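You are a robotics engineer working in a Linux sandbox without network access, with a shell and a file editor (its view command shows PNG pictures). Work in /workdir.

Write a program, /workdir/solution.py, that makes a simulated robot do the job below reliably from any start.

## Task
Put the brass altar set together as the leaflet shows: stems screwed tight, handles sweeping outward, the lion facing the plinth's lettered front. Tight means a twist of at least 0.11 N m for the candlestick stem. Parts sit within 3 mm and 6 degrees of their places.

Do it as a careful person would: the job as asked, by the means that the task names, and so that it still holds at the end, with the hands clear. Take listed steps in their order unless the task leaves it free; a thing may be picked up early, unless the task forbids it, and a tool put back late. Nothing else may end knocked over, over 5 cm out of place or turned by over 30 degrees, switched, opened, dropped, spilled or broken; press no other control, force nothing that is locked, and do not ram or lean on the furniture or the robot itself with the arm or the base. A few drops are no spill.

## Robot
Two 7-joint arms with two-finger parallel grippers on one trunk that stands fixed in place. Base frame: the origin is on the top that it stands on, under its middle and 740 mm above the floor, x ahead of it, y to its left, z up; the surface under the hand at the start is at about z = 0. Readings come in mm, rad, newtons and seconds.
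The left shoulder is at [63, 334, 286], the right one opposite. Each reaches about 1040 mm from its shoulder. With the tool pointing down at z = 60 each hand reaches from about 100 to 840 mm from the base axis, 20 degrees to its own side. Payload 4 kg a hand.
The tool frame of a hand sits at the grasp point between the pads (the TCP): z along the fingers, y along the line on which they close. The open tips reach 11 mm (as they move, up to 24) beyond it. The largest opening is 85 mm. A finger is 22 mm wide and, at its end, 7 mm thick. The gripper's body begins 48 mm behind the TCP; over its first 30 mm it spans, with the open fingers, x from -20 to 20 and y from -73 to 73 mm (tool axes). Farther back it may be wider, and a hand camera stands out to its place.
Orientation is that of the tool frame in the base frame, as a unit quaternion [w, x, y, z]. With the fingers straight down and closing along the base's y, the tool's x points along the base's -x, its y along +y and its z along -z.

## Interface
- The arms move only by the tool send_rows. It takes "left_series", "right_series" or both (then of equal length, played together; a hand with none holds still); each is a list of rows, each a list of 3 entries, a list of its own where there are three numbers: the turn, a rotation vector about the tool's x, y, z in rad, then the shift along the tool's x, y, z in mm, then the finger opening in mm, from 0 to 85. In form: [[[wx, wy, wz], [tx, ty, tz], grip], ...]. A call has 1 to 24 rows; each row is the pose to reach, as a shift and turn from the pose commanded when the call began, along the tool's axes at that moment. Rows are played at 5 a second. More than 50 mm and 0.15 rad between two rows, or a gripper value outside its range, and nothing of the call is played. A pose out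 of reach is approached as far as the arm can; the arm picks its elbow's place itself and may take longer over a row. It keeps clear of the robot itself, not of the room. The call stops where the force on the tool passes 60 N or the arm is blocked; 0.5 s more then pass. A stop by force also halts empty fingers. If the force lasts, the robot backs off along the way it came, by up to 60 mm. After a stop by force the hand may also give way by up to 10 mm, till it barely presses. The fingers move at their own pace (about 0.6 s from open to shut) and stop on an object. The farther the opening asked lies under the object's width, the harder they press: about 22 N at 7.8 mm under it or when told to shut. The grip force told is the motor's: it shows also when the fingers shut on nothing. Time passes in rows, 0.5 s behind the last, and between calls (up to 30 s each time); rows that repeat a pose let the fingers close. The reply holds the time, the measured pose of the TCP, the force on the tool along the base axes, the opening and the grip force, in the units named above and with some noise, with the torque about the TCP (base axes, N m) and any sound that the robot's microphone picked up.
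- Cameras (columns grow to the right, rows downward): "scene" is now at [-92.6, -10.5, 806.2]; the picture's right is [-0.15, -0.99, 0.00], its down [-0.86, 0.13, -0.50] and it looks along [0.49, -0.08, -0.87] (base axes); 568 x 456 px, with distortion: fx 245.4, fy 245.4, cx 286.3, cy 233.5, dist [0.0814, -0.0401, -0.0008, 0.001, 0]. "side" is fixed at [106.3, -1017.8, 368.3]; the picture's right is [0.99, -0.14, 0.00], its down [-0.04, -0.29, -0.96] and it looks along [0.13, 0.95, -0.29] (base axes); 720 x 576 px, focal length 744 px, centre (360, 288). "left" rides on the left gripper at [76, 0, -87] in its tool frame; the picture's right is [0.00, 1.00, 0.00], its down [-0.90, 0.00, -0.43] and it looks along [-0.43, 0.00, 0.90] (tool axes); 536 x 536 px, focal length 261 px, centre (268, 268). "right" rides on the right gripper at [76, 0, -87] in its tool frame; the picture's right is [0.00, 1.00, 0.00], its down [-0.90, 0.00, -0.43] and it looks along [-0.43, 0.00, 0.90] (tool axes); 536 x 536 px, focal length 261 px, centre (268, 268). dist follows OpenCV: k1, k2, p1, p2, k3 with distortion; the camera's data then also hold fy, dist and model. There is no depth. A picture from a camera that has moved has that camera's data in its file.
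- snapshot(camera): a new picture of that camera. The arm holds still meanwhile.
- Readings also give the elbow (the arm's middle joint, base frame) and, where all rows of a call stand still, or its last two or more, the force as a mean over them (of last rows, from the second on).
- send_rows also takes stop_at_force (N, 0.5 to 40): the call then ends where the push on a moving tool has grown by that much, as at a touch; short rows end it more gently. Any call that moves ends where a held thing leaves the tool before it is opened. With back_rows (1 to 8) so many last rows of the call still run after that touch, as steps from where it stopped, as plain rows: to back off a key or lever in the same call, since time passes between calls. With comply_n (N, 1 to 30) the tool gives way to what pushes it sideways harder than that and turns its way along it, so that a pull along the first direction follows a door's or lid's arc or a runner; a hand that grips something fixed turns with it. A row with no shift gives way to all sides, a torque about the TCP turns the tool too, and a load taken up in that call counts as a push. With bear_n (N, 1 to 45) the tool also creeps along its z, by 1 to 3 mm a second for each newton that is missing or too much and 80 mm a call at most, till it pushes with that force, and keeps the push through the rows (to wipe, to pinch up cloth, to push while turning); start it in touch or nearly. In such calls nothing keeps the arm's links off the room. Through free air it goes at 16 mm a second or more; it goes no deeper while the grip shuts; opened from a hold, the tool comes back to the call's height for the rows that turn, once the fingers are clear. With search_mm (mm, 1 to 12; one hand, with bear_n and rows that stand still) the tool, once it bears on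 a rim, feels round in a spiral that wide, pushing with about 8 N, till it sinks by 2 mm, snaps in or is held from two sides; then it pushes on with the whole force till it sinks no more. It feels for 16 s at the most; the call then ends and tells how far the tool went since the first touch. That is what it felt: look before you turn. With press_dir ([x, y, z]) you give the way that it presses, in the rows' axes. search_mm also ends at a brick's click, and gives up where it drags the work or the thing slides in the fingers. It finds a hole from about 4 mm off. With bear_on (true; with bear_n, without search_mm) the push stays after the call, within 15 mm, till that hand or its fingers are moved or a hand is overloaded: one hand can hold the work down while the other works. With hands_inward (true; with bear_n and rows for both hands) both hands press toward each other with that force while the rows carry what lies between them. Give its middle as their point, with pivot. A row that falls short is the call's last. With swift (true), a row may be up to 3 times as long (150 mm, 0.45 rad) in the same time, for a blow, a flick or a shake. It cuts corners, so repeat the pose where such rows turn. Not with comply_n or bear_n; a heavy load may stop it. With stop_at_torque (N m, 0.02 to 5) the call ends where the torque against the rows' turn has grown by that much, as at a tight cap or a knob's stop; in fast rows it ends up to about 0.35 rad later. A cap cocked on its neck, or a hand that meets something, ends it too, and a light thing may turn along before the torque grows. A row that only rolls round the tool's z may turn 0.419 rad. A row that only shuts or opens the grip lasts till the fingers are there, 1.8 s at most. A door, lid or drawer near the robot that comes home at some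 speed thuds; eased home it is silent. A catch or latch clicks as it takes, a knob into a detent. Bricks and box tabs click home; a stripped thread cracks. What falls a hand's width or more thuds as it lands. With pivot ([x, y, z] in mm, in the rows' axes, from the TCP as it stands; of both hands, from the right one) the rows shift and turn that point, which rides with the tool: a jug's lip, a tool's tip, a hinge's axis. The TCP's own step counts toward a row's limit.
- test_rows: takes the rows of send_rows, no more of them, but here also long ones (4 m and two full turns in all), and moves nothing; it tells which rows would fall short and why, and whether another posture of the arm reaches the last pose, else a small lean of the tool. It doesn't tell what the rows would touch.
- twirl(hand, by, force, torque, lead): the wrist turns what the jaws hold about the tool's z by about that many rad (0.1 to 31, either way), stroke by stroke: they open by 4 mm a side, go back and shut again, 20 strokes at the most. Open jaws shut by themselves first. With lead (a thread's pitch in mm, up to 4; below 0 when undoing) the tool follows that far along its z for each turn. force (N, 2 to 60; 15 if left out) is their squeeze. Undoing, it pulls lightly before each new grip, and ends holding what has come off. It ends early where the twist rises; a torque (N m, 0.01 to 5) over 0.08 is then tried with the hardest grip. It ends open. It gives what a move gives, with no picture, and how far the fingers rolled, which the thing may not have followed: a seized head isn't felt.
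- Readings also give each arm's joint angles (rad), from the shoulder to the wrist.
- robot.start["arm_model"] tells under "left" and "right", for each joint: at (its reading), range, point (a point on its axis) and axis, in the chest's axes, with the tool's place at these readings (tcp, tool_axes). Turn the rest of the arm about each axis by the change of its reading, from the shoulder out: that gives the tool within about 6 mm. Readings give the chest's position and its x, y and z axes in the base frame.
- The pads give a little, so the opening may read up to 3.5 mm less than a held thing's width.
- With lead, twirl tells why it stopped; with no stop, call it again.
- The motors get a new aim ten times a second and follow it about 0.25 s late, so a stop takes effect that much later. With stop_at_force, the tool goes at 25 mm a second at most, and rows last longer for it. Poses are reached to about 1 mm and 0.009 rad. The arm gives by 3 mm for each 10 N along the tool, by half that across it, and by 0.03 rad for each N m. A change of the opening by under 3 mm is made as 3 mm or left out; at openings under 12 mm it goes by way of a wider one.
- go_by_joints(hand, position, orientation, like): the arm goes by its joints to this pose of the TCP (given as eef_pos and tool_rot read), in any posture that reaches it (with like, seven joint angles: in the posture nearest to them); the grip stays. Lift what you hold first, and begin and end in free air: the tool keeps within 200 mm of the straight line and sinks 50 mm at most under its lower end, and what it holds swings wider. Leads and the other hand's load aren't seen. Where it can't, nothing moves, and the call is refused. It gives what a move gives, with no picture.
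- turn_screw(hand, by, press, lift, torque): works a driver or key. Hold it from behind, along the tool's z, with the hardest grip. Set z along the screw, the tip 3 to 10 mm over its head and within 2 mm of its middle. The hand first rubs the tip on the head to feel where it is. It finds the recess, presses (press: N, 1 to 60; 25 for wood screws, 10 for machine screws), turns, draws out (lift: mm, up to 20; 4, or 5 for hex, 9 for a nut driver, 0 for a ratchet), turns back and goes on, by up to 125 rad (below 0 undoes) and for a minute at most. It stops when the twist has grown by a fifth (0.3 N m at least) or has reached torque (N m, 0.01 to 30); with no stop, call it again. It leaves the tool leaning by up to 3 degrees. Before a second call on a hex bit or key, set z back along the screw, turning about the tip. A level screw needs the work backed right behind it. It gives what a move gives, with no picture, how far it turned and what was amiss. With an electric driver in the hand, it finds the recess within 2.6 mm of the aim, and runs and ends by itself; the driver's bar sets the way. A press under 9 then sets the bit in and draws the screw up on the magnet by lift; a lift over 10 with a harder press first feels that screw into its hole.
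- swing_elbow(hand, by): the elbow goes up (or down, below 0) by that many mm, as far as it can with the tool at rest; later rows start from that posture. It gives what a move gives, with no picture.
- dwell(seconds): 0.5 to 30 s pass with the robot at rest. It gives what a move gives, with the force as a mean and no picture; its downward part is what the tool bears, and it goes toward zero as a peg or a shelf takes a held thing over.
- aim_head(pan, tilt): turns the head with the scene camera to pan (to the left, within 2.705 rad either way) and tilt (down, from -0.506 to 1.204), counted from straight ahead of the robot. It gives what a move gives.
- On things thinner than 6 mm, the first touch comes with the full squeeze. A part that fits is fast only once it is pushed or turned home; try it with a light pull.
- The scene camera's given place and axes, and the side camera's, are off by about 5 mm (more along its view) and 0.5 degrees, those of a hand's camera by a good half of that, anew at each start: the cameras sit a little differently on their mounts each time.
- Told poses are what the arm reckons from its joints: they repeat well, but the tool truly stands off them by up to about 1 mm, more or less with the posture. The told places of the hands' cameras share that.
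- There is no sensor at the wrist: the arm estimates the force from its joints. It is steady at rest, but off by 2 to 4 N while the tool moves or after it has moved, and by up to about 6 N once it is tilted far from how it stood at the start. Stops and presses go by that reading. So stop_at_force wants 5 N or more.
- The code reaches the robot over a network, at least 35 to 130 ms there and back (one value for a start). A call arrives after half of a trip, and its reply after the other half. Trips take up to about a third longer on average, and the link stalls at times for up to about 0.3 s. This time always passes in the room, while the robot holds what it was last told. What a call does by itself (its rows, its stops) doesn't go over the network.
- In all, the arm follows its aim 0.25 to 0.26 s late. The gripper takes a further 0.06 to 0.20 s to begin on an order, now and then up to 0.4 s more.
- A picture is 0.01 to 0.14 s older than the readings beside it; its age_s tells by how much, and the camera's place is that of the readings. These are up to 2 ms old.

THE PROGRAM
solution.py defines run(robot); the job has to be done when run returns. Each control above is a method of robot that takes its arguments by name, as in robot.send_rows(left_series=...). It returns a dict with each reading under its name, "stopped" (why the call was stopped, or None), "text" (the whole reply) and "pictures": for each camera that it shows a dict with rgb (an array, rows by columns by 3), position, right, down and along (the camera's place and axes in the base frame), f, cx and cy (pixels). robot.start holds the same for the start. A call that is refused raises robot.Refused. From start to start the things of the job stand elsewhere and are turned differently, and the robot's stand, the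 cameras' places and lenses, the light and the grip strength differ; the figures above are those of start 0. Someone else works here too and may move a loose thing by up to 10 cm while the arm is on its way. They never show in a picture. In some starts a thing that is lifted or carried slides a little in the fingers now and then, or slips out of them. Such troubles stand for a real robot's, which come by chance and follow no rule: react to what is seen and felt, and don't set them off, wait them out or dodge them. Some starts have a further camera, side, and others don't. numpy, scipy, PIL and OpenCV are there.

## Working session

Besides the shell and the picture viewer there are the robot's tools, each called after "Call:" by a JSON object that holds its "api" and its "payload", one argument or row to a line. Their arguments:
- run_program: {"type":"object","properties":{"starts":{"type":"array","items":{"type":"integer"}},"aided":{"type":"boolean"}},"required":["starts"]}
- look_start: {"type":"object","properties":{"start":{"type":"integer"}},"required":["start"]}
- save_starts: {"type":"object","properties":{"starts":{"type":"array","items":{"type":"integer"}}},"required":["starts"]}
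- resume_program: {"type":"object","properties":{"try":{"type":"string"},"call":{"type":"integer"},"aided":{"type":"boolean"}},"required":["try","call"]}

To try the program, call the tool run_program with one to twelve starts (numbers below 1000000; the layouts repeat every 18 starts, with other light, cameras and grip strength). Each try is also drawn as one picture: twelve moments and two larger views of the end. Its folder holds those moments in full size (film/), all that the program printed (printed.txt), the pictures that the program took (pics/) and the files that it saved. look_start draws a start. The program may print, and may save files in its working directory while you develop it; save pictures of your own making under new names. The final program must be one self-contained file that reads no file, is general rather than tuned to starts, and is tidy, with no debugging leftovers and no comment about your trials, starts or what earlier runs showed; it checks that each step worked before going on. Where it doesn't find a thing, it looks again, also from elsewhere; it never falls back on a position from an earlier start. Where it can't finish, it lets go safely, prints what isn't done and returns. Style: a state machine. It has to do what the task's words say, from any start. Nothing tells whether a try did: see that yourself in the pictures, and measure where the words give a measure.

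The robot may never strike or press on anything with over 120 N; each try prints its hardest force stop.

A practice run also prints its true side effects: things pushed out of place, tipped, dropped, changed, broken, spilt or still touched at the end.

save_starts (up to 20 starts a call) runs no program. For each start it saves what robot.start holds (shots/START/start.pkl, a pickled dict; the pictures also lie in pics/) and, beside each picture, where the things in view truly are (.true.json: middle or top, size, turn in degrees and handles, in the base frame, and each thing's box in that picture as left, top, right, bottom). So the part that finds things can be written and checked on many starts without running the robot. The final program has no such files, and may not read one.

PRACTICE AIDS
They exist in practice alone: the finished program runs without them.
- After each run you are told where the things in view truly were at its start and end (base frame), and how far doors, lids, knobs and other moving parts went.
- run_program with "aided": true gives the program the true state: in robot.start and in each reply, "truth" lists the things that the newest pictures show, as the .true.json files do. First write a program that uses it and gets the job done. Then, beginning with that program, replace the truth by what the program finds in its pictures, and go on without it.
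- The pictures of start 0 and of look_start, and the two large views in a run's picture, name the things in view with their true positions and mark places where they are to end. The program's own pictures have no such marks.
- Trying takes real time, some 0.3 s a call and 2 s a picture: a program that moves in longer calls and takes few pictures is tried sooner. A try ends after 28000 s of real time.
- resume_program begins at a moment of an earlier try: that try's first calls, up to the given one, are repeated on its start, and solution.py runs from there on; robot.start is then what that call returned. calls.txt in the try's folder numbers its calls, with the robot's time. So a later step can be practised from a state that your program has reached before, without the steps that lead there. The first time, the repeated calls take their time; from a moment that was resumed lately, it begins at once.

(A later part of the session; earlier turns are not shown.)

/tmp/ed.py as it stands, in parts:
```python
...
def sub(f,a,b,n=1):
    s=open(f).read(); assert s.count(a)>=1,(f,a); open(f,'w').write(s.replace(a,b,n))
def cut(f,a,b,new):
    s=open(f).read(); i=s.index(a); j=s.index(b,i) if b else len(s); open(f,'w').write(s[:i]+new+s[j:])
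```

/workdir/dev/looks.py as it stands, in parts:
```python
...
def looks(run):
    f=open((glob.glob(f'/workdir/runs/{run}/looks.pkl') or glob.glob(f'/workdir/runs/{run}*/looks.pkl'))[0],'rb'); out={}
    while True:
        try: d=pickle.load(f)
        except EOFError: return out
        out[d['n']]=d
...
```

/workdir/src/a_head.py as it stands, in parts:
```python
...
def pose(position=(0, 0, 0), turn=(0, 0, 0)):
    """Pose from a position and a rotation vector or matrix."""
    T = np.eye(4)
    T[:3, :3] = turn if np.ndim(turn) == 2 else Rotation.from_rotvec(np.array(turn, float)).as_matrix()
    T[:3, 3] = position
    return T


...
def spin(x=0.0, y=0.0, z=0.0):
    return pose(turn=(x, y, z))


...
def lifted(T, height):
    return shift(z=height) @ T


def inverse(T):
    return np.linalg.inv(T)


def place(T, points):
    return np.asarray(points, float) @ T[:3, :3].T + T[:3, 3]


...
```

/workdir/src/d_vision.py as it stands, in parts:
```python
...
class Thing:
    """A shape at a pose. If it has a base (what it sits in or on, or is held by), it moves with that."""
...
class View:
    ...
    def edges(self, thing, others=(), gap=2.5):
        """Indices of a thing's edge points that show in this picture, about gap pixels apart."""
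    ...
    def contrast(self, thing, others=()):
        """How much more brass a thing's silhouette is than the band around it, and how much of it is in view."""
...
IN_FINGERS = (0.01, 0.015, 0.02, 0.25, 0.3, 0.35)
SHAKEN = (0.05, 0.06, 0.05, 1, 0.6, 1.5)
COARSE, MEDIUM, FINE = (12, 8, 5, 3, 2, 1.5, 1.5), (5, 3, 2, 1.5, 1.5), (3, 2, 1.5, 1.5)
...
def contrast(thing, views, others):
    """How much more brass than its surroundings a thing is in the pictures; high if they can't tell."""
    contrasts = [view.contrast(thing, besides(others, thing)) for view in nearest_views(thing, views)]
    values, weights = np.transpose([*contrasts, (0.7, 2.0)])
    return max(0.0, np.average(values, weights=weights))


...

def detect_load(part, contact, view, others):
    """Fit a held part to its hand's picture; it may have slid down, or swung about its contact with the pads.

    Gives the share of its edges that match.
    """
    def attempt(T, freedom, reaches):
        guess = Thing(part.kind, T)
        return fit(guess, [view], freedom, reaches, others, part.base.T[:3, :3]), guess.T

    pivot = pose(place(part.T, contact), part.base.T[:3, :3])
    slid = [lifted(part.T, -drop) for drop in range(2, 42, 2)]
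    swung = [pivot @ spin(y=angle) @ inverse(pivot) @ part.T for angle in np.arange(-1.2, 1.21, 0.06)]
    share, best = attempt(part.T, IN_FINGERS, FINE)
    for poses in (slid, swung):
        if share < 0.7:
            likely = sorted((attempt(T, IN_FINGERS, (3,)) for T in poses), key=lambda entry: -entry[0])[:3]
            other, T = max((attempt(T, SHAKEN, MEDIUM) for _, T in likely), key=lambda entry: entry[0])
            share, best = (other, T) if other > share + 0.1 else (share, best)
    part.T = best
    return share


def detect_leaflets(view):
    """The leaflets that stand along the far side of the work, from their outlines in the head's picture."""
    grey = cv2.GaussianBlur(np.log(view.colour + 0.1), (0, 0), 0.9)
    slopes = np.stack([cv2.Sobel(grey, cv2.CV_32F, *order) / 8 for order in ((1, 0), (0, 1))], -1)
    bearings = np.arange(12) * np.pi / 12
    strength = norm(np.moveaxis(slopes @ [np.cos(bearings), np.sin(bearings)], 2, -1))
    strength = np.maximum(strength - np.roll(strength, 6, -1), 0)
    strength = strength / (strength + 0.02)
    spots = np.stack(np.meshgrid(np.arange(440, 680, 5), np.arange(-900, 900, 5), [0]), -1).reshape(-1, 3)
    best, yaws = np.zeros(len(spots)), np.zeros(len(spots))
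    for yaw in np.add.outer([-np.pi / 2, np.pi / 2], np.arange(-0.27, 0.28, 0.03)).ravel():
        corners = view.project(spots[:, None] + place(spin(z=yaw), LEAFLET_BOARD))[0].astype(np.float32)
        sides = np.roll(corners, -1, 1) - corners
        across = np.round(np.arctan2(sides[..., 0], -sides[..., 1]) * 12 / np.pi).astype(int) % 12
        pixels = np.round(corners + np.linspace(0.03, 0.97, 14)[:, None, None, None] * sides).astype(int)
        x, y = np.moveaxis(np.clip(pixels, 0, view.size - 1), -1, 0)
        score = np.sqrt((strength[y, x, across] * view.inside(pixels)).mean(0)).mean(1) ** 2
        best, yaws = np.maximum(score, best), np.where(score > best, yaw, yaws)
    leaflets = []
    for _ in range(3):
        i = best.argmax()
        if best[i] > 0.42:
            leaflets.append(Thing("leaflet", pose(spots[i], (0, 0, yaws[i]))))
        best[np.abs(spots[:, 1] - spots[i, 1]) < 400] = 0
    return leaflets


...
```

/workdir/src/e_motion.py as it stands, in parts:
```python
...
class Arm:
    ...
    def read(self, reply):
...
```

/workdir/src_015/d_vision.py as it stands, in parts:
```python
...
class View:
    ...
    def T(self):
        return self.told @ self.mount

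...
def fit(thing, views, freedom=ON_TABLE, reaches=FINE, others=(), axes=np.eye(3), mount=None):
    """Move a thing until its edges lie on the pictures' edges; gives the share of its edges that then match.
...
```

```bash
cd /workdir; cat dev/log.py dev/guard.py dev/looks.py dev/t_load.py dev/t_survey.py dev/world.py dev/t_plan.py dev/env.py
```

```text
_CALLS,_SECS=900,1500
import pickle as _pk, sys as _sys
np.set_printoptions(suppress=True,precision=2,linewidth=200)
_NAMES={'altar plinth':'plinth','brass urn':'urn','lion lid':'lid','drip pan':'pan','candle socket':'socket','candlestick stem':'stem','handle stand':'stand','urn handle':'handle'}
_S=dict(n=0,asm=None,truth=[],t=0)
def _caller():
    f=_sys._getframe(2)
    while f and f.f_code.co_name not in _STATES: f=f.f_back
    return f.f_code.co_name if f else '?'
_STATES='survey calibrate identify choose approach find_again grasp carry align insert screw release check recover inspect finish set_down'.split()
def _wrap(cls,name,after=None,before=None):
    f=getattr(cls,name)
    @functools.wraps(f)
    def w(*a,**k):
        b=before(*a,**k) if before else None
        r=f(*a,**k)
        if after: after(r,b,*a,**k)
        return r
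    setattr(cls,name,w)
def _pose(T): return f'{T[:3,3].round(1)} lean {np.degrees(lean_of(T)):.1f} yaw {np.degrees(yaw_of(T)):.1f}'
def _d(A,B,ax=None):
    d=inverse(A)@B; R=A[:3,:3] if ax is None else ax.T@A[:3,:3]
    return f'{R@d[:3,3]} {np.degrees(R@turn_of(d)).round(1)}'
def _true(th):
    c=[t for t in _S['truth'] if _NAMES.get(t['name'])==th.kind]
    if not c: return ''
    t=min(c,key=lambda t:norm(th.middle-t['centre']))
    return f" | true{(np.array(t['centre'])-th.middle).round(1)} yaw {t['yaw']} ({np.degrees(yaw_of(th.T)):.0f}) tilt {t['tilt']}"
def _st(name):
    def before(self,*a):
        _S['asm']=self; j=self.job
        print(f"== {name} t={_S['t']:.0f} call={self.robot._n}"+(f" {j.part.kind} {j.arm.name} lean {np.pi-lean_of(j.pick):.2f} cost {j.grasp.cost:.1f} at {j.part.middle.round()} -> {'seat' if j.seats[0].under else 'table'}" if name=='approach' else ''),flush=True)
    if hasattr(Assembly,name): _wrap(Assembly,name,before=before)
for _n in _STATES: _st(_n)
def _read(r,b,self,reply):
    _S['t']=reply['time']; _S['reply']=reply
    if reply.get('stopped') or self.short: print('   stop:',reply['stopped'],self.short,'F',self.force,'z %.1f'%self.tool[2,3])
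    for k in reply:
        if 'sound' in k or 'heard' in k: print('   ',k,reply[k])
_wrap(Arm,'read',after=_read)
_V0=View.__init__
def _vinit(self,picture,*a,**k): _V0(self,picture,*a,**k); self.picture=picture
View.__init__=_vinit
class _Snap:
    def __init__(s,r): s.r=r
    def __getattr__(s,k): return getattr(s.r,k)
    def snapshot(s,**k):
        r=s.r.snapshot(**k); _S['truth']=r.get('truth',[]); return r
_A0=Arm.__init__
def _ainit(self,robot,name): _A0(self,_Snap(robot),name)
Arm.__init__=_ainit
def _look(view,b,arm):
    a=_S['asm']; j=a.job; _S['n']+=1; view.number=_S['n']
    th=a.things
    ok,png=cv2.imencode('.png',np.ascontiguousarray(view.picture['rgb'][...,:3]))
    _pk.dump(dict(n=_S['n'],state=_caller(),arm=arm.name,pic={k:v for k,v in view.picture.items() if k!='rgb'},png=png,mount=arm.mount.copy(),tool=arm.tool,width=arm.width,truth=_S['truth'],
        things=[(t.kind,t.T,th.index(t.base) if t.base in th else None) for t in th],part=j and (j.part.kind,j.part.T,th.index(j.part) if j.part in th else None),load=arm.load and arm.load.T),open('looks.pkl','ab'))
_wrap(Arm,'look',after=_look)
def _loc(r,b,self,thing,views,*a): print(f'   #{views[-1].number} locate {thing.kind} {r:.2f} moved {_d(b,thing.T,np.eye(3))}{_true(thing)}')
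_wrap(Assembly,'locate',after=_loc,before=lambda self,thing,*a:thing.T)
def _ml(r,b,self,view,*a):
    arm=self.job.arm; t=Thing(arm.load.kind,arm.tool@arm.load.T); s=fit(t,[view],(0.02,0.1,0.05,3,0.5,3),(5,*FINE),self.things,arm.tool[:3,:3])
    print(f'   #{view.number} load {r:.2f} w {arm.width} moved {_d(b,arm.load.T,np.eye(3))} wide {s:.2f} {_d(arm.load.T,inverse(arm.tool)@t.T,np.eye(3))}{_true(self.job.part)}')
_wrap(Assembly,'measure_load',after=_ml,before=lambda self,*a:self.job.arm.load.T)
def _cal(r,b,self): print('   mounts',[(a.mount[:3,3].round(1),np.degrees(turn_of(a.mount)).round(2)) for a in self.arms],'leaflets',[l.T[:2,3] for l in self.leaflets],_true(self.plinth.part))
_wrap(Assembly,'calibrate',after=_cal)
_wrap(Assembly,'identify',after=lambda r,b,self:print('   found',[(t.kind,t.middle.round().tolist(),round(float(getattr(t,'score',0)),2)) for t in self.loose]))
def _ins(r,b,self):
    j=self.job; print('   off home',_d(j.over(-j.seat.depth),j.arm.tool,np.eye(3)),'F',j.arm.force,'->',r.__name__)
_wrap(Assembly,'insert',after=_ins)
def _play(r,b,self,poses,*a,**k):
    if 'search_mm' in k: print('   SEARCH',{k:v for k,v in _S['reply'].items() if isinstance(v,str) and k!='text'})
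_wrap(Arm,'play',after=_play)
_wrap(Seat,'holds',after=lambda r,b,self,part:print('   holds',r,_d(self.T,part.T,np.eye(3)),_true(part)))

import time as _time
class _Stop(BaseException): pass
class _Guard:
    def __init__(s,r,calls,secs): s._r=r; s._n=0; s._t=_time.time(); s._calls=calls; s._secs=secs; s.start=r.start; s.Refused=r.Refused
    def __getattr__(s,k):
        f=getattr(s._r,k)
        def call(*a,**kw):
            s._n+=1
            if s._n>s._calls or _time.time()-s._t>s._secs: raise _Stop(f'WATCHDOG after {s._n} calls')
            return f(*a,**kw)
        return call
_run=run
def run(robot):
    import signal,threading
    g=_Guard(robot,_CALLS,_SECS)
    def alarm(*a): raise _Stop('WATCHDOG alarm')
    try: signal.signal(signal.SIGALRM,alarm); signal.alarm(_SECS+60)
    except Exception as e: print('no alarm',e)
    try: _run(g)
    except _Stop as e: print(e)
    try: signal.alarm(0)
    except Exception: pass
    print('real time',round(_time.time()-g._t),'cpu',round(_time.process_time()))
from dev.world import *
def looks(run):
    f=open((glob.glob(f'/workdir/runs/{run}/looks.pkl') or glob.glob(f'/workdir/runs/{run}*/looks.pkl'))[0],'rb'); out={}
    while True:
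        try: d=pickle.load(f)
        except EOFError: return out
        out[d['n']]=d
def mk(d,mount=None):
    pic=dict(d['pic'],rgb=cv2.imdecode(d['png'],1))
    v=View(pic,d['mount'].copy() if mount is None else mount,hand_screens(d['tool'],d['width']))
    th=[Thing(k,T) for k,T,b in d['things']]
    for t,(k,T,b) in zip(th,d['things']): t.put(T,None if b is None else th[b])
    part=None
    if d['part']:
        k,T,i=d['part']; part=th[i] if i is not None else Thing(k,T if d['load'] is None else d['tool']@d['load'])
    return v,th,part
if __name__=='__main__':
    # usage: run n1 n2 ... [-p pad] ; shows the part of the job with neighbours, as predicted before the fit
    a=sys.argv[1:]; pad=40; box=400; raw='-r' in a
    if raw: a.remove('-r')
    if '-p' in a: i=a.index('-p'); pad=int(a[i+1]); del a[i:i+2]
    if '-b' in a: i=a.index('-b'); box=int(a[i+1]); del a[i:i+2]
    L=looks(a[0]); ims=[]
    for n in map(int,a[1:]):
        v,th,part=mk(L[n])
        if part is None: lo,hi=np.array([0,0]),v.size
        else:
            pts=v.project(place(part.T,part.shape.points))[0]; lo=np.clip(pts.min(0)-pad,0,v.size-8).astype(int); hi=np.clip(pts.max(0)+pad,lo+8,v.size).astype(int)
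        s=box/max(hi-lo); im=cv2.resize(np.clip(v.colour[lo[1]:hi[1],lo[0]:hi[0],::-1]*215,0,255).astype('u1'),None,fx=s,fy=s,interpolation=cv2.INTER_CUBIC)
        al=[t for t in th if t.kind!='leaflet']+([part] if part and part not in th else [])
        for t in ([] if raw else al):
            idx=v.edges(t,[o for o in al if o is not t],gap=3)
            if len(idx)==0: continue
            P,m,_,w,_=v.match(t,idx,1.5)
            for u,mm,ww in zip(v.project(P)[0],m,w): cv2.circle(im,tuple(((u-lo+0.5)*s-0.5).round().astype(int)),1,(0,255,0) if abs(mm)<0.8 and ww>0.3 else (255,0,255),-1)
        cv2.putText(im,f"{n} {L[n]['state']}",(3,14),0,0.5,(255,0,0),1); ims.append(im)
    tile(ims,'v/a.png',1640)
from dev.looks import *
class FA:
    bases=()
def go(run,ns):
    L=looks(run)
    for n in ns:
        d=L[n]; v,th,part=mk(d); a=FA(); a.T=d['tool']; T0=part.T; part.put(T0,a)
        s0=fit(Thing(part.kind,T0),[v],IN_FINGERS,FINE,th,a.T[:3,:3]); t0=time.time()
        s=detect_load(part,HOLDS[part.kind][0][0],v,th)
        c=[t for t in d['truth'] if NAMES.get(t['name'])==part.kind]; e=min((np.array(t['centre'])-part.middle for t in c),key=norm) if c else None
        print(run,n,part.kind,'%.2f -> %.2f'%(s0,s),'moved',a.T[:3,:3].T@(part.T-T0)[:3,3],np.degrees(a.T[:3,:3].T@turn_of(part.T@inverse(T0))).round(1),'true err',e,'%.1fs'%(time.time()-t0))
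if __name__=='__main__':
    go('015_start1',[27,28,35,36]); go('014_start15',[19,20,27,28]); go('015_start2',[19,27,28,35,36,43,44,51,52,60,67,68,76,83,84,93,94])
import sys,time,glob,pickle
from dev.env import *
g=load(); globals().update({k:v for k,v in g.items() if not k.startswith('__')})
NAMES={'altar plinth':'plinth','brass urn':'urn','lion lid':'lid','drip pan':'pan','candle socket':'socket','candlestick stem':'stem','handle stand':'rack','gift box leaflet':'leaflet','altar set leaflet':'leaflet','xylophone leaflet':'leaflet'}
def get(s):
    d=pickle.load(open(sorted(glob.glob(f'runs/0[01][09]_start{s}/survey.pkl'))[-1],'rb'))
    mounts={n:np.eye(4) for n in HANDS}
    views=[View(v['pic']) if v['name']=='scene' else View(v['pic'],mounts[v['name']],hand_screens(v['tool'],v['width'])) for v in d['views']]
    return views,[dict(t,kind=NAMES[t['name']]) for t in d['truth'] if t['name'] in NAMES]
def report(things,truth):
    out=[];left=list(truth)
    for t in things:
        c=min(truth,key=lambda u:norm(np.array(u['centre'][:2])-t.middle[:2]))
        e=norm(np.array(c['centre'][:2])-(t.T[:2,3] if t.kind=='leaflet' else t.middle[:2]))
        dy=np.degrees(wrap((yaw_of(t.T) if lean_of(t.T)<1 else np.arctan2(t.T[1,2],t.T[0,2]))-np.radians(c['yaw'])))
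        if t.kind in ROUND and lean_of(t.T)<1: dy=0
        ok=(c['kind']==t.kind) and e<(25 if t.kind=='leaflet' else 8) and abs(dy)<8 and abs(np.degrees(lean_of(t.T))-c['tilt'])<10
        if ok and c in left: left.remove(c)
        out.append(('' if ok else '!!BAD ')+f"{t.kind}{'' if ok else t.middle.round()} {e:.0f}/{dy:.0f} {getattr(t,'score',0):.2f}")
    print('  '+'; '.join(out)); 
    if left: print('  !!MISSED',[(u['kind'],u['centre']) for u in left])
WANT=('urn','rack','lid','stem','pan','socket','stem','pan','socket')
def calib(views,truth):
    c=[t for t in truth if t['kind']=='plinth'][0]
    p=Thing('plinth',pose([*c['centre'][:2],0],(0,0,np.radians(c['yaw']))))
    for vs in (views[1:4],views[4:]): fit(p,vs,(1e-4,1e-4,0.005,.3,.3,.1),COARSE,mount=vs[0].mount)
if __name__=='__main__':
  for s in map(int,sys.argv[1:]):
    views,truth=get(s); t0=time.time()
    calib(views,truth); T=detect_plinth(views[1:]); t1=time.time(); p=None if T is None else Thing('plinth',T)
    found=detect(views[1:],WANT,[p] if p else [],LAID_OUT)
    for t in found: t.score=evidence(Thing(t.kind,t.T),views[1:],[p]+besides(found,t))
    print(s,'t %.1f %.1f'%(t1-t0,time.time()-t1)); report(([p] if p else [])+found,[t for t in truth if t['kind']!='leaflet'])
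    for r in found:
        if r.kind=='rack':
            st=Thing('stand',r.T); print('   slots',[round(float(fit(h,nearest_views(h,views[1:]),IN_PLACE,FINE,[p,st]+besides(found,r))),2) for h in (Thing('handle',r.T@spin(z=f)@sl) for f in (0,np.pi) for sl in RACK_SLOTS)])
    fit(Thing('plinth',T),views[:1],FIXED,COARSE,mount=views[0].mount)
    if s<0: report(detect_leaflets(views[0]),[t for t in truth if t['kind']=='leaflet'])
import sys,time,glob,pickle,json
sys.path.insert(0,'/workdir')
from dev.env import *
g=load(); globals().update({k:v for k,v in g.items() if not k.startswith('__')})
np.set_printoptions(suppress=True,precision=2,linewidth=200)
NAMES={'altar plinth':'plinth','brass urn':'urn','lion lid':'lid','drip pan':'pan','candle socket':'socket','candlestick stem':'stem','handle stand':'stand','urn handle':'handle','gift box leaflet':'leaflet','altar set leaflet':'leaflet','xylophone leaflet':'leaflet'}
def true_things(s):
    d=pickle.load(open(sorted(glob.glob(f'/workdir/runs/009_start{s}/survey.pkl')+glob.glob(f'/workdir/runs/01[0-2]_start{s}/survey.pkl'))[-1],'rb')) if s!=14 else dict(truth=sum((json.load(open(f))['things'] for f in glob.glob('/workdir/shots/14/pics/*.true.json')),[]))
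    out=[]
    for t in d['truth']:
        k=NAMES.get(t['name'])
        if not k: continue
        yaw=np.radians(t['yaw'])
        if t['tilt']>45: T=pose([*t['centre'][:2],0],(0,0,yaw))@FALLEN['stem'][0]
        else:
            m=SHAPES[k].middle*[1,1,0]*(k!='leaflet')
            T=pose([*t['centre'][:2],20 if k=='handle' else 0],(0,0,yaw))@pose(-m)
        th=Thing(k,T)
        if not any(o.kind==k and distance(o.T,T)<20 for o in out): out.append(th)
    return out
from dev.world import *
t0=time.time(); print({k:len(grasps(k)) for k in HOLDS},time.time()-t0)
for s in map(int,sys.argv[1:]):
    things=true_things(s); arms=[Arm(Fake(s),n) for n in HANDS]
    def cloud_for(arm,part=None):
        cl=[place(t.T,t.shape.cloud) for t in things if t is not part]+[column(-5,0,60,0,800)]
        for a in arms: cl+=[column(*a.shoulder[:2],48,0,190),column(*a.shoulder[:2],62,190,345 if a is arm else 750)]
        return np.vstack(cl)
    base=Seat('plinth',part=[t for t in things if t.kind=='plinth'][0]); seats=altar_seats(base); line=[]; t0=time.time()
    for seat in seats:
        for attempt in range(4):
            parts=[t for t in things if t.kind==seat.kind and not any(q.part is t for q in seats)]
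            opn=[q for q in seats if q.kind==seat.kind and not q.part]; C=collections.Counter()
            jobs=[j for j in (best_job(arms,p,opn,cloud_for,C) for p in parts) if j[1]]
            job=max(jobs,key=lambda j:j[0])[1] if jobs else None
            if job is None:
                for rest,part in itertools.product(RESTS[seat.kind],parts):
                    job=best_job(arms,part,table_seats(part,rest,arms,cloud_for(arms[0],part)),cloud_for,C)[1]
                    if job: break
            if job is None: line.append(f'!!{seat.kind} NONE{[p.middle.round() for p in parts]}'); opn[0].part=parts[0]; parts[0].T=opn[0].T; break
            held=inverse(job.grip); cl=cloud_for(job.arm,job.part)
            c,(st,T)=best_landing(job.arm,job.grasp,held,landings(job.arm,held,job.seats),cl)
            P=job.part.T@job.grip
            line.append(f"{seat.kind[:3]}{'' if st.under else '>T%d'%np.degrees(lean_of(T))} {job.arm.name[0]} l{np.pi-lean_of(P):.1f} c{effort(job.arm,P)+tightness(job.arm,job.grasp,P,cl):.1f}/{c:.1f}"+(f' d{job.grasp.cost:.1f}' if job.grasp.cost else ''))
            job.part.T=T
            if st.under: st.part=job.part; break
    print(s,'%.0fs'%(time.time()-t0),'; '.join(line),flush=True)
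import glob,pickle,json,os,sys
def load(*extra,only=None):
    g={}
    for f in (only or sorted(glob.glob('/workdir/src/*.py')))+list(extra): exec(compile(open(f).read().replace('        self.edge_ways, self.edge_sides,','        self.dev_ends, self.dev_along = ends[edge], along; self.edge_ways, self.edge_sides,'),f,'exec'),g)
    return g
def overlay(g,view,things,s=4,pad=12,others=(),reach=1.5,box=None):
    np=g['np'];cv2=g['cv2']
    pts=np.vstack([view.project(g['place'](t.T,t.shape.points))[0] for t in things])
    lo=np.clip(pts.min(0)-pad,0,view.size-8).astype(int); hi=np.clip(pts.max(0)+pad,lo+8,view.size).astype(int)
    if box: s=min(s,box/max(hi-lo))
    im=np.clip(view.colour[lo[1]:hi[1],lo[0]:hi[0],::-1]*215,0,255).astype('u1')
    im=cv2.resize(im,None,fx=s,fy=s,interpolation=cv2.INTER_CUBIC)
    for t in things:
        idx=view.edges(t,[o for o in list(others)+list(things) if o is not t],gap=1.5)
        if len(idx)==0: continue
        P,m,_,w,_=view.match(t,idx,reach)
        for u,mm,ww in zip(view.project(P)[0],m,w):
            c=(0,255,0) if abs(mm)<0.8 and ww>0.3 else (255,0,255)
            cv2.circle(im,tuple(((u-lo+0.5)*s-0.5).round().astype(int)),1 if s>2.5 else 0,c,-1)
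    return im
def tile(ims,out,width=1600):
    import numpy as np,cv2
    rows=[[]];w=0
    for i in ims:
        if w+i.shape[1]>width and rows[-1]: rows.append([]);w=0
        rows[-1].append(i);w+=i.shape[1]
    R=[]
    for r in rows:
        H=max(i.shape[0] for i in r); a=np.hstack([cv2.copyMakeBorder(i,0,H-i.shape[0],0,0,0) for i in r]); R.append(a)
    W=max(a.shape[1] for a in R)
    cv2.imwrite(out,np.vstack([cv2.copyMakeBorder(a,0,0,0,W-a.shape[1],0) for a in R]))
class Fake:
    class Refused(Exception): pass
    def __init__(s,start=0): s.start=pickle.load(open(f'/workdir/shots/{start}/start.pkl','rb'))
```

```bash
cd /workdir; (timeout 560 python3 -m dev.t_survey 0 1 2 3 4 5 6 7 8 > /tmp/s1.txt 2>&1 &) ; timeout 200 python3 -m dev.t_load; python3 -m dev.looks 014_start15 19 20 27 28 -p 70
```

```text
015_start1 27 handle 0.91 -> 0.91 moved [-0.13 -0.01 -0.26] [-0.1 -0.  -0.2] true err [-0.03  1.1  -0.16] 0.0s
015_start1 28 handle 0.79 -> 0.79 moved [-0.16  0.11 -0.2 ] [ 0.1 -0.1  0.2] true err [ 0.31  0.59 -0.76] 0.0s
015_start1 35 handle 0.38 -> 0.84 moved [-0.03 -0.07 19.49] [ 0.  -0.3  0.5] true err [ 0.48 -1.2  -0.18] 0.2s
015_start1 36 handle 0.26 -> 0.77 moved [ 0.88 -0.34 20.3 ] [0.1 1.6 0.3] true err [ 0.54 -1.    0.42] 0.3s
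014_start15 19 urn 0.84 -> 0.84 moved [ 0.1  -0.03  0.04] [ 0.   0.1 -0. ] true err [ 0.73  0.46 -1.61] 0.1s
014_start15 20 urn 0.84 -> 0.84 moved [ 0.02 -0.02  0.02] [ 0.  0. -0.] true err [ 0.55  0.37 -0.92] 0.1s
014_start15 27 handle 0.68 -> 0.68 moved [-0.08  0.03  0.09] [ 0.  -0.2  0.1] true err [ 0.99 -0.75 -0.88] 0.2s
014_start15 28 handle 0.18 -> 0.80 moved [-1.13 -0.49 23.72] [ 0.1 -1.1 -0.4] true err [ 1.42  0.48 19.26] 0.1s
015_start2 19 urn 0.86 -> 0.86 moved [-0.1  -0.06 -0.06] [ 0.  -0.1 -0.1] true err [ 0.05 -0.46 -0.12] 0.0s
015_start2 27 handle 0.69 -> 0.81 moved [0.53 0.66 0.87] [-1.4  2.3  0.6] true err [0.02 1.64 1.07] 0.1s
015_start2 28 handle 0.69 -> 0.84 moved [0.28 0.59 0.93] [-1.5  1.8  0.2] true err [0.49 1.45 1.17] 0.1s
015_start2 35 handle 0.89 -> 0.89 moved [0.11 0.14 0.09] [-0.1 -0.  -0.1] true err [ 0.27 -0.63  0.09] 0.0s
015_start2 36 handle 0.91 -> 0.91 moved [ 0.15  0.13 -0.04] [-0.1  0.3 -0. ] true err [ 0.41 -0.3  -0.41] 0.0s
015_start2 43 lid 0.69 -> 0.69 moved [ 0.05 -0.01 -0.11] [0.  0.1 0.2] true err [ 0.32  0.26 -0.89] 3.5s
015_start2 44 lid 0.69 -> 0.69 moved [ 0.19 -0.03 -0.02] [0.1 0.2 0.2] true err [ 0.33  0.28 -1.5 ] 1.6s
015_start2 51 stem 0.84 -> 0.84 moved [0.09 0.01 0.09] [-0.   0.1 -0. ] true err [-0.44 -0.61  0.98] 0.0s
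015_start2 52 stem 0.86 -> 0.86 moved [-0.07 -0.01  0.05] [ 0.  -0.1  0. ] true err [ 0.61 -0.35  1.03] 0.0s
015_start2 60 stem 0.76 -> 0.76 moved [-0.01 -0.06 -0.07] [ 0.1 -0.  -0. ] true err [ 0.02 -0.03  0.4 ] 0.0s
015_start2 67 pan 0.79 -> 0.79 moved [ 0.01 -0.01 -0.01] [ 0.1  0.1 -0. ] true err [ 0.59  0.53 -0.74] 0.0s
015_start2 68 pan 0.80 -> 0.80 moved [ 0.02 -0.03 -0.01] [ 0.1  0.  -0. ] true err [ 0.39  0.47 -1.18] 0.0s
015_start2 76 pan 0.80 -> 0.80 moved [-0.03 -0.01  0.02] [ 0.1 -0.  -0. ] true err [ 0.03  0.03 -0.24] 0.0s
015_start2 83 socket 0.67 -> 0.77 moved [-0.5  -0.26  2.4 ] [ 0.7  0.8 -0.2] true err [0.54 0.41 0.17] 0.1s
015_start2 84 socket 0.68 -> 0.81 moved [-0.13 -0.26  1.83] [ 0.5  1.3 -0.2] true err [ 0.23  0.61 -1.08] 0.1s
015_start2 93 socket 0.78 -> 0.78 moved [-0.07  0.02 -0.16] [-0.1 -0.1 -0. ] true err [ 0.36  0.37 -0.03] 0.1s
015_start2 94 socket 0.80 -> 0.80 moved [-0.1   0.01 -0.15] [-0.  -0.4  0. ] true err [ 0.22  0.27 -0.88] 0.1s
```

View /workdir/v/a.png

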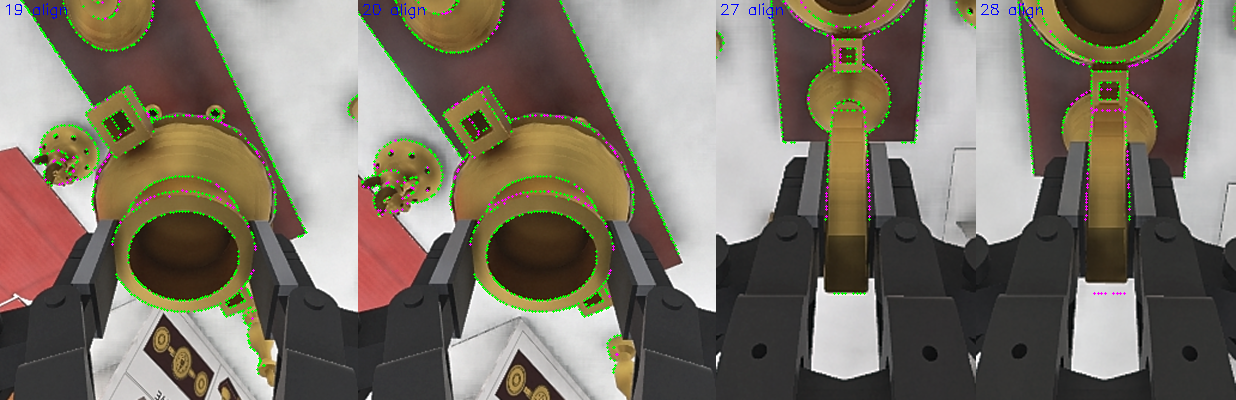

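```bash
cd /workdir; cat > dev/tmp.py <<'E'
from dev.t_load import *
L=looks('014_start15'); d=L[28]; v,th,part=mk(d); a=FA(); a.T=d['tool']; T0=part.T
ims=[]
for drop in range(0,30,2):
    g=Thing(part.kind,lifted(T0,-drop)); s=fit(g,[v],IN_FINGERS,(3,),th,a.T[:3,:3]); s2=fit(g,[v],SHAKEN,MEDIUM,th,a.T[:3,:3])
    print(drop,'%.2f %.2f'%(s,s2),(g.T-T0)[:3,3],len(v.edges(g,th)),np.round(v.contrast(g,th),2))
E
python3 -m dev.tmp; cat /tmp/s1.txt
```

```text
0 0.15 0.17 [-0.69 -0.06  0.04] 80 [ 0.91 21.87]
2 0.06 0.60 [-0.72  0.52 -2.84] 78 [ 1.   20.43]
4 0.55 0.60 [-0.72  0.45 -3.76] 81 [ 1.   20.46]
6 0.52 0.77 [-0.67  1.38 -4.53] 85 [ 1.   20.48]
8 0.15 0.58 [-0.69  0.24 -8.43] 81 [ 0.   17.99]
10 0.51 0.62 [ -0.68  -0.56 -10.33] 81 [ 0.   17.18]
12 0.12 0.52 [ -0.68  -1.25 -11.95] 80 [ 0.   16.55]
14 0.13 0.52 [ -0.64  -1.83 -13.41] 80 [ 0.   16.11]
16 0.15 0.26 [ -0.69  -0.12 -16.06] 81 [ 0.03 14.69]
18 0.12 0.54 [ -0.58   1.53 -18.32] 86 [ 0.1  13.16]
20 0.39 0.77 [ -0.41  -0.42 -22.14] 76 [ 0.06 10.16]
22 0.49 0.80 [ -0.39  -0.68 -22.92] 75 [ 0.06 10.11]
24 0.60 0.80 [ -0.49  -0.93 -23.73] 75 [ 0.08 10.32]
26 0.49 0.80 [ -0.64   1.55 -24.84] 79 [0.12 9.68]
28 0.50 0.51 [ -0.5    0.1  -27.86] 77 [0.11 7.73]
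```

```bash
cd /workdir; cat /tmp/ed.py; cp /tmp/ed.py dev/ed.py; python3 - <<'E'
exec(open('/tmp/ed.py').read())
cut('src/d_vision.py','def detect_load(','def detect_leaflets(','''def detect_load(part, contact, view, others):
    """Fit a held part to its hand's picture; it may have slid down, or swung about its contact with the pads.

    Tells how well the picture bears it out.
    """
    def attempt(T, freedom, reaches):
        guess = Thing(part.kind, T)
        share = fit(guess, [view], freedom, reaches, others, part.base.T[:3, :3])
        return share * min(1.0, 0.3 + contrast(guess, [view], others)), guess.T

    pivot = pose(place(part.T, contact), part.base.T[:3, :3])
    slid = [lifted(part.T, -drop) for drop in range(2, 42, 2)]
    swung = [pivot @ spin(y=angle) @ inverse(pivot) @ part.T for angle in np.arange(-1.2, 1.21, 0.06)]
    score, best = attempt(part.T, IN_FINGERS, FINE)
    for poses in (slid, swung):
        if score < 0.7:
            likely = sorted((attempt(T, IN_FINGERS, (3,)) for T in poses), key=lambda entry: -entry[0])[:4]
            other, T = max((attempt(T, SHAKEN, MEDIUM) for _, T in likely), key=lambda entry: entry[0])
            score, best = (other, T) if other > score + 0.1 else (score, best)
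    part.T = best
    return score


''')
sub('src/d_vision.py','SHAKEN = (0.05, 0.06, 0.05, 1, 0.6, 1.5)','SHAKEN = (0.025, 0.05, 0.025, 0.6, 0.35, 1.5)')
E
sed -n '/^def detect_load/,/^def detect_leaflets/p' src/d_vision.py | tail -8;  python3 -m dev.t_load; cat /tmp/s1.txt
```

```text
import os; os.chdir('/workdir')
def sub(f,a,b,n=1):
    s=open(f).read(); assert s.count(a)>=1,(f,a); open(f,'w').write(s.replace(a,b,n))
def cut(f,a,b,new):
    s=open(f).read(); i=s.index(a); j=s.index(b,i) if b else len(s); open(f,'w').write(s[:i]+new+s[j:])
            likely = sorted((attempt(T, IN_FINGERS, (3,)) for T in poses), key=lambda entry: -entry[0])[:4]
            other, T = max((attempt(T, SHAKEN, MEDIUM) for _, T in likely), key=lambda entry: entry[0])
            score, best = (other, T) if other > score + 0.1 else (score, best)
    part.T = best
    return score


def detect_leaflets(view):
015_start1 27 handle 0.91 -> 0.91 moved [-0.13 -0.01 -0.26] [-0.1 -0.  -0.2] true err [-0.03  1.1  -0.16] 0.0s
015_start1 28 handle 0.79 -> 0.79 moved [-0.16  0.11 -0.2 ] [ 0.1 -0.1  0.2] true err [ 0.31  0.59 -0.76] 0.0s
015_start1 35 handle 0.38 -> 0.86 moved [-0.09 -0.05 19.59] [ 0.1 -0.3  0.4] true err [ 0.47 -1.13 -0.09] 0.2s
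015_start1 36 handle 0.26 -> 0.76 moved [ 0.49 -0.29 20.7 ] [0.2 1.5 0.2] true err [ 0.51 -0.64  0.84] 0.2s
014_start15 19 urn 0.84 -> 0.84 moved [ 0.1  -0.03  0.04] [ 0.   0.1 -0. ] true err [ 0.73  0.46 -1.61] 0.0s
014_start15 20 urn 0.84 -> 0.84 moved [ 0.02 -0.02  0.02] [ 0.  0. -0.] true err [ 0.55  0.37 -0.92] 0.1s
014_start15 27 handle 0.68 -> 0.68 moved [-0.08  0.03  0.09] [ 0.  -0.2  0.1] true err [ 0.99 -0.75 -0.88] 0.5s
014_start15 28 handle 0.18 -> 0.62 moved [ 0.36 -0.64  3.63] [ 1.2  1.2 -0.3] true err [ 1.07  0.19 -0.55] 0.6s
015_start2 19 urn 0.86 -> 0.86 moved [-0.1  -0.06 -0.06] [ 0.  -0.1 -0.1] true err [ 0.05 -0.46 -0.12] 0.2s
015_start2 27 handle 0.69 -> 0.80 moved [0.63 0.6  0.62] [-1.3  2.   0.4] true err [0.01 1.41 0.77] 0.2s
015_start2 28 handle 0.69 -> 0.69 moved [0.06 0.2  0.01] [-0.5  0.1  0. ] true err [0.47 0.87 0.  ] 0.5s
015_start2 35 handle 0.89 -> 0.89 moved [0.11 0.14 0.09] [-0.1 -0.  -0.1] true err [ 0.27 -0.63  0.09] 0.0s
015_start2 36 handle 0.91 -> 0.91 moved [ 0.15  0.13 -0.04] [-0.1  0.3 -0. ] true err [ 0.41 -0.3  -0.41] 0.0s
015_start2 43 lid 0.69 -> 0.69 moved [ 0.05 -0.01 -0.11] [0.  0.1 0.2] true err [ 0.32  0.26 -0.89] 7.6s
015_start2 44 lid 0.69 -> 0.69 moved [ 0.19 -0.03 -0.02] [0.1 0.2 0.2] true err [ 0.33  0.28 -1.5 ] 3.7s
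015_start2 51 stem 0.84 -> 0.84 moved [0.09 0.01 0.09] [-0.   0.1 -0. ] true err [-0.44 -0.61  0.98] 0.1s
015_start2 52 stem 0.86 -> 0.86 moved [-0.07 -0.01  0.05] [ 0.  -0.1  0. ] true err [ 0.61 -0.35  1.03] 0.0s
015_start2 60 stem 0.76 -> 0.76 moved [-0.01 -0.06 -0.07] [ 0.1 -0.  -0. ] true err [ 0.02 -0.03  0.4 ] 0.0s
015_start2 67 pan 0.79 -> 0.79 moved [ 0.01 -0.01 -0.01] [ 0.1  0.1 -0. ] true err [ 0.59  0.53 -0.74] 0.1s
015_start2 68 pan 0.80 -> 0.80 moved [ 0.02 -0.03 -0.01] [ 0.1  0.  -0. ] true err [ 0.39  0.47 -1.18] 0.0s
015_start2 76 pan 0.80 -> 0.80 moved [-0.03 -0.01  0.02] [ 0.1 -0.  -0. ] true err [ 0.03  0.03 -0.24] 0.0s
015_start2 83 socket 0.67 -> 0.67 moved [ 0.11 -0.11  0.21] [ 0.3 -0.4 -0.1] true err [ 0.43  1.87 -1.81] 0.6s
015_start2 84 socket 0.68 -> 0.80 moved [ 0.05 -0.22  1.6 ] [ 0.5  1.4 -0.1] true err [ 0.22  0.82 -1.25] 0.4s
015_start2 93 socket 0.78 -> 0.78 moved [-0.07  0.02 -0.16] [-0.1 -0.1 -0. ] true err [ 0.36  0.37 -0.03] 0.0s
015_start2 94 socket 0.80 -> 0.80 moved [-0.1   0.01 -0.15] [-0.  -0.4  0. ] true err [ 0.22  0.27 -0.88] 0.0s
```

```bash
cd /workdir; python3 - <<'E'
exec(open('/tmp/ed.py').read())
sub('src/d_vision.py','if score < 0.7:','if score < 0.75:')
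sub('src/d_vision.py','if other > score + 0.1 else (score, best)','if other > score + 0.07 else (score, best)')
E
sleep 120; cat /tmp/s1.txt; uptime
```

```text
0 t 0.7 11.8
  plinth 0/-0 0.00; urn 2/0 0.91; lid 2/-1 0.87; stem 1/0 0.85; rack 2/-0 0.83; pan 2/0 0.80; socket 1/0 0.76; socket 1/0 0.77; stem 2/-0 0.74; pan 3/0 0.75
   slots [0.86, 0.89, 0.24, 0.31]
1 t 0.3 6.5
  plinth 0/-0 0.00; urn 1/0 0.92; stem 1/0 0.82; lid 2/-1 0.84; rack 2/0 0.80; pan 1/0 0.76; socket 0/0 0.73; stem 1/-1 0.71; pan 1/0 0.72; socket 1/0 0.70
   slots [0.81, 0.88, 0.54, 0.39]
2 t 0.4 8.0
  plinth 0/-0 0.00; urn 0/0 0.86; lid 2/-1 0.87; stem 1/0 0.84; rack 1/0 0.79; pan 1/0 0.79; stem 0/0 0.79; pan 1/0 0.76; socket 1/0 0.74; socket 1/0 0.70
   slots [0.79, 0.88, 0.37, 0.3]
3 t 0.4 7.6
  plinth 0/-0 0.00; urn 0/-0 0.93; stem 0/0 0.89; pan 1/0 0.87; rack 1/0 0.85; socket 0/0 0.87; pan 0/0 0.85; lid 0/-1 0.89; stem 1/0 0.89; socket 1/0 0.82
   slots [0.89, 0.86, 0.33, 0.3]
4 t 0.4 19.4
  plinth 0/0 0.00; urn 1/0 0.94; lid 2/-0 0.92; stem 1/0 0.89; pan 1/0 0.84; rack 1/0 0.84; pan 1/0 0.83; socket 0/0 0.81; stem 0/-0 0.82; socket 1/0 0.79
   slots [0.92, 0.92, 0.46, 0.37]
5 t 0.4 7.1
  plinth 0/-0 0.00; urn 1/-0 0.93; rack 1/-0 0.85; stem 1/0 0.85; pan 1/0 0.79; stem 1/0 0.79; lid 1/-4 0.78; pan 1/0 0.78; socket 1/0 0.76; socket 0/0 0.68
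   slots [0.88, 0.81, 0.31, 0.21]
6 t 0.7 7.2
  plinth 0/0 0.00; urn 1/-0 0.91; lid 2/0 0.88; stem 1/0 0.82; pan 1/0 0.80; pan 1/0 0.80; socket 1/0 0.80; socket 1/0 0.78; stem 2/0 0.75; rack 1/-0 0.76
   slots [0.81, 0.79, 0.31, 0.26]
7 t 0.3 7.3
  plinth 0/-0 0.00; urn 1/-0 0.90; lid 1/-0 0.87; socket 0/0 0.83; pan 1/0 0.81; pan 1/0 0.81; rack 1/0 0.81; stem 1/0 0.81; socket 1/0 0.79; stem 1/1 0.78
   slots [0.8, 0.81, 0.31, 0.35]
8 t 0.3 7.7
  plinth 0/0 0.00; urn 1/0 0.92; lid 0/0 0.90; stem 0/0 0.87; stem 1/0 0.83; pan 1/0 0.80; pan 0/0 0.79; rack 1/-1 0.79; socket 1/0 0.79; socket 1/0 0.77
   slots [0.91, 0.83, 0.27, 0.38]
 11:54:21 up 10:02,  0 users,  load average: 0.35, 0.54, 0.34
```

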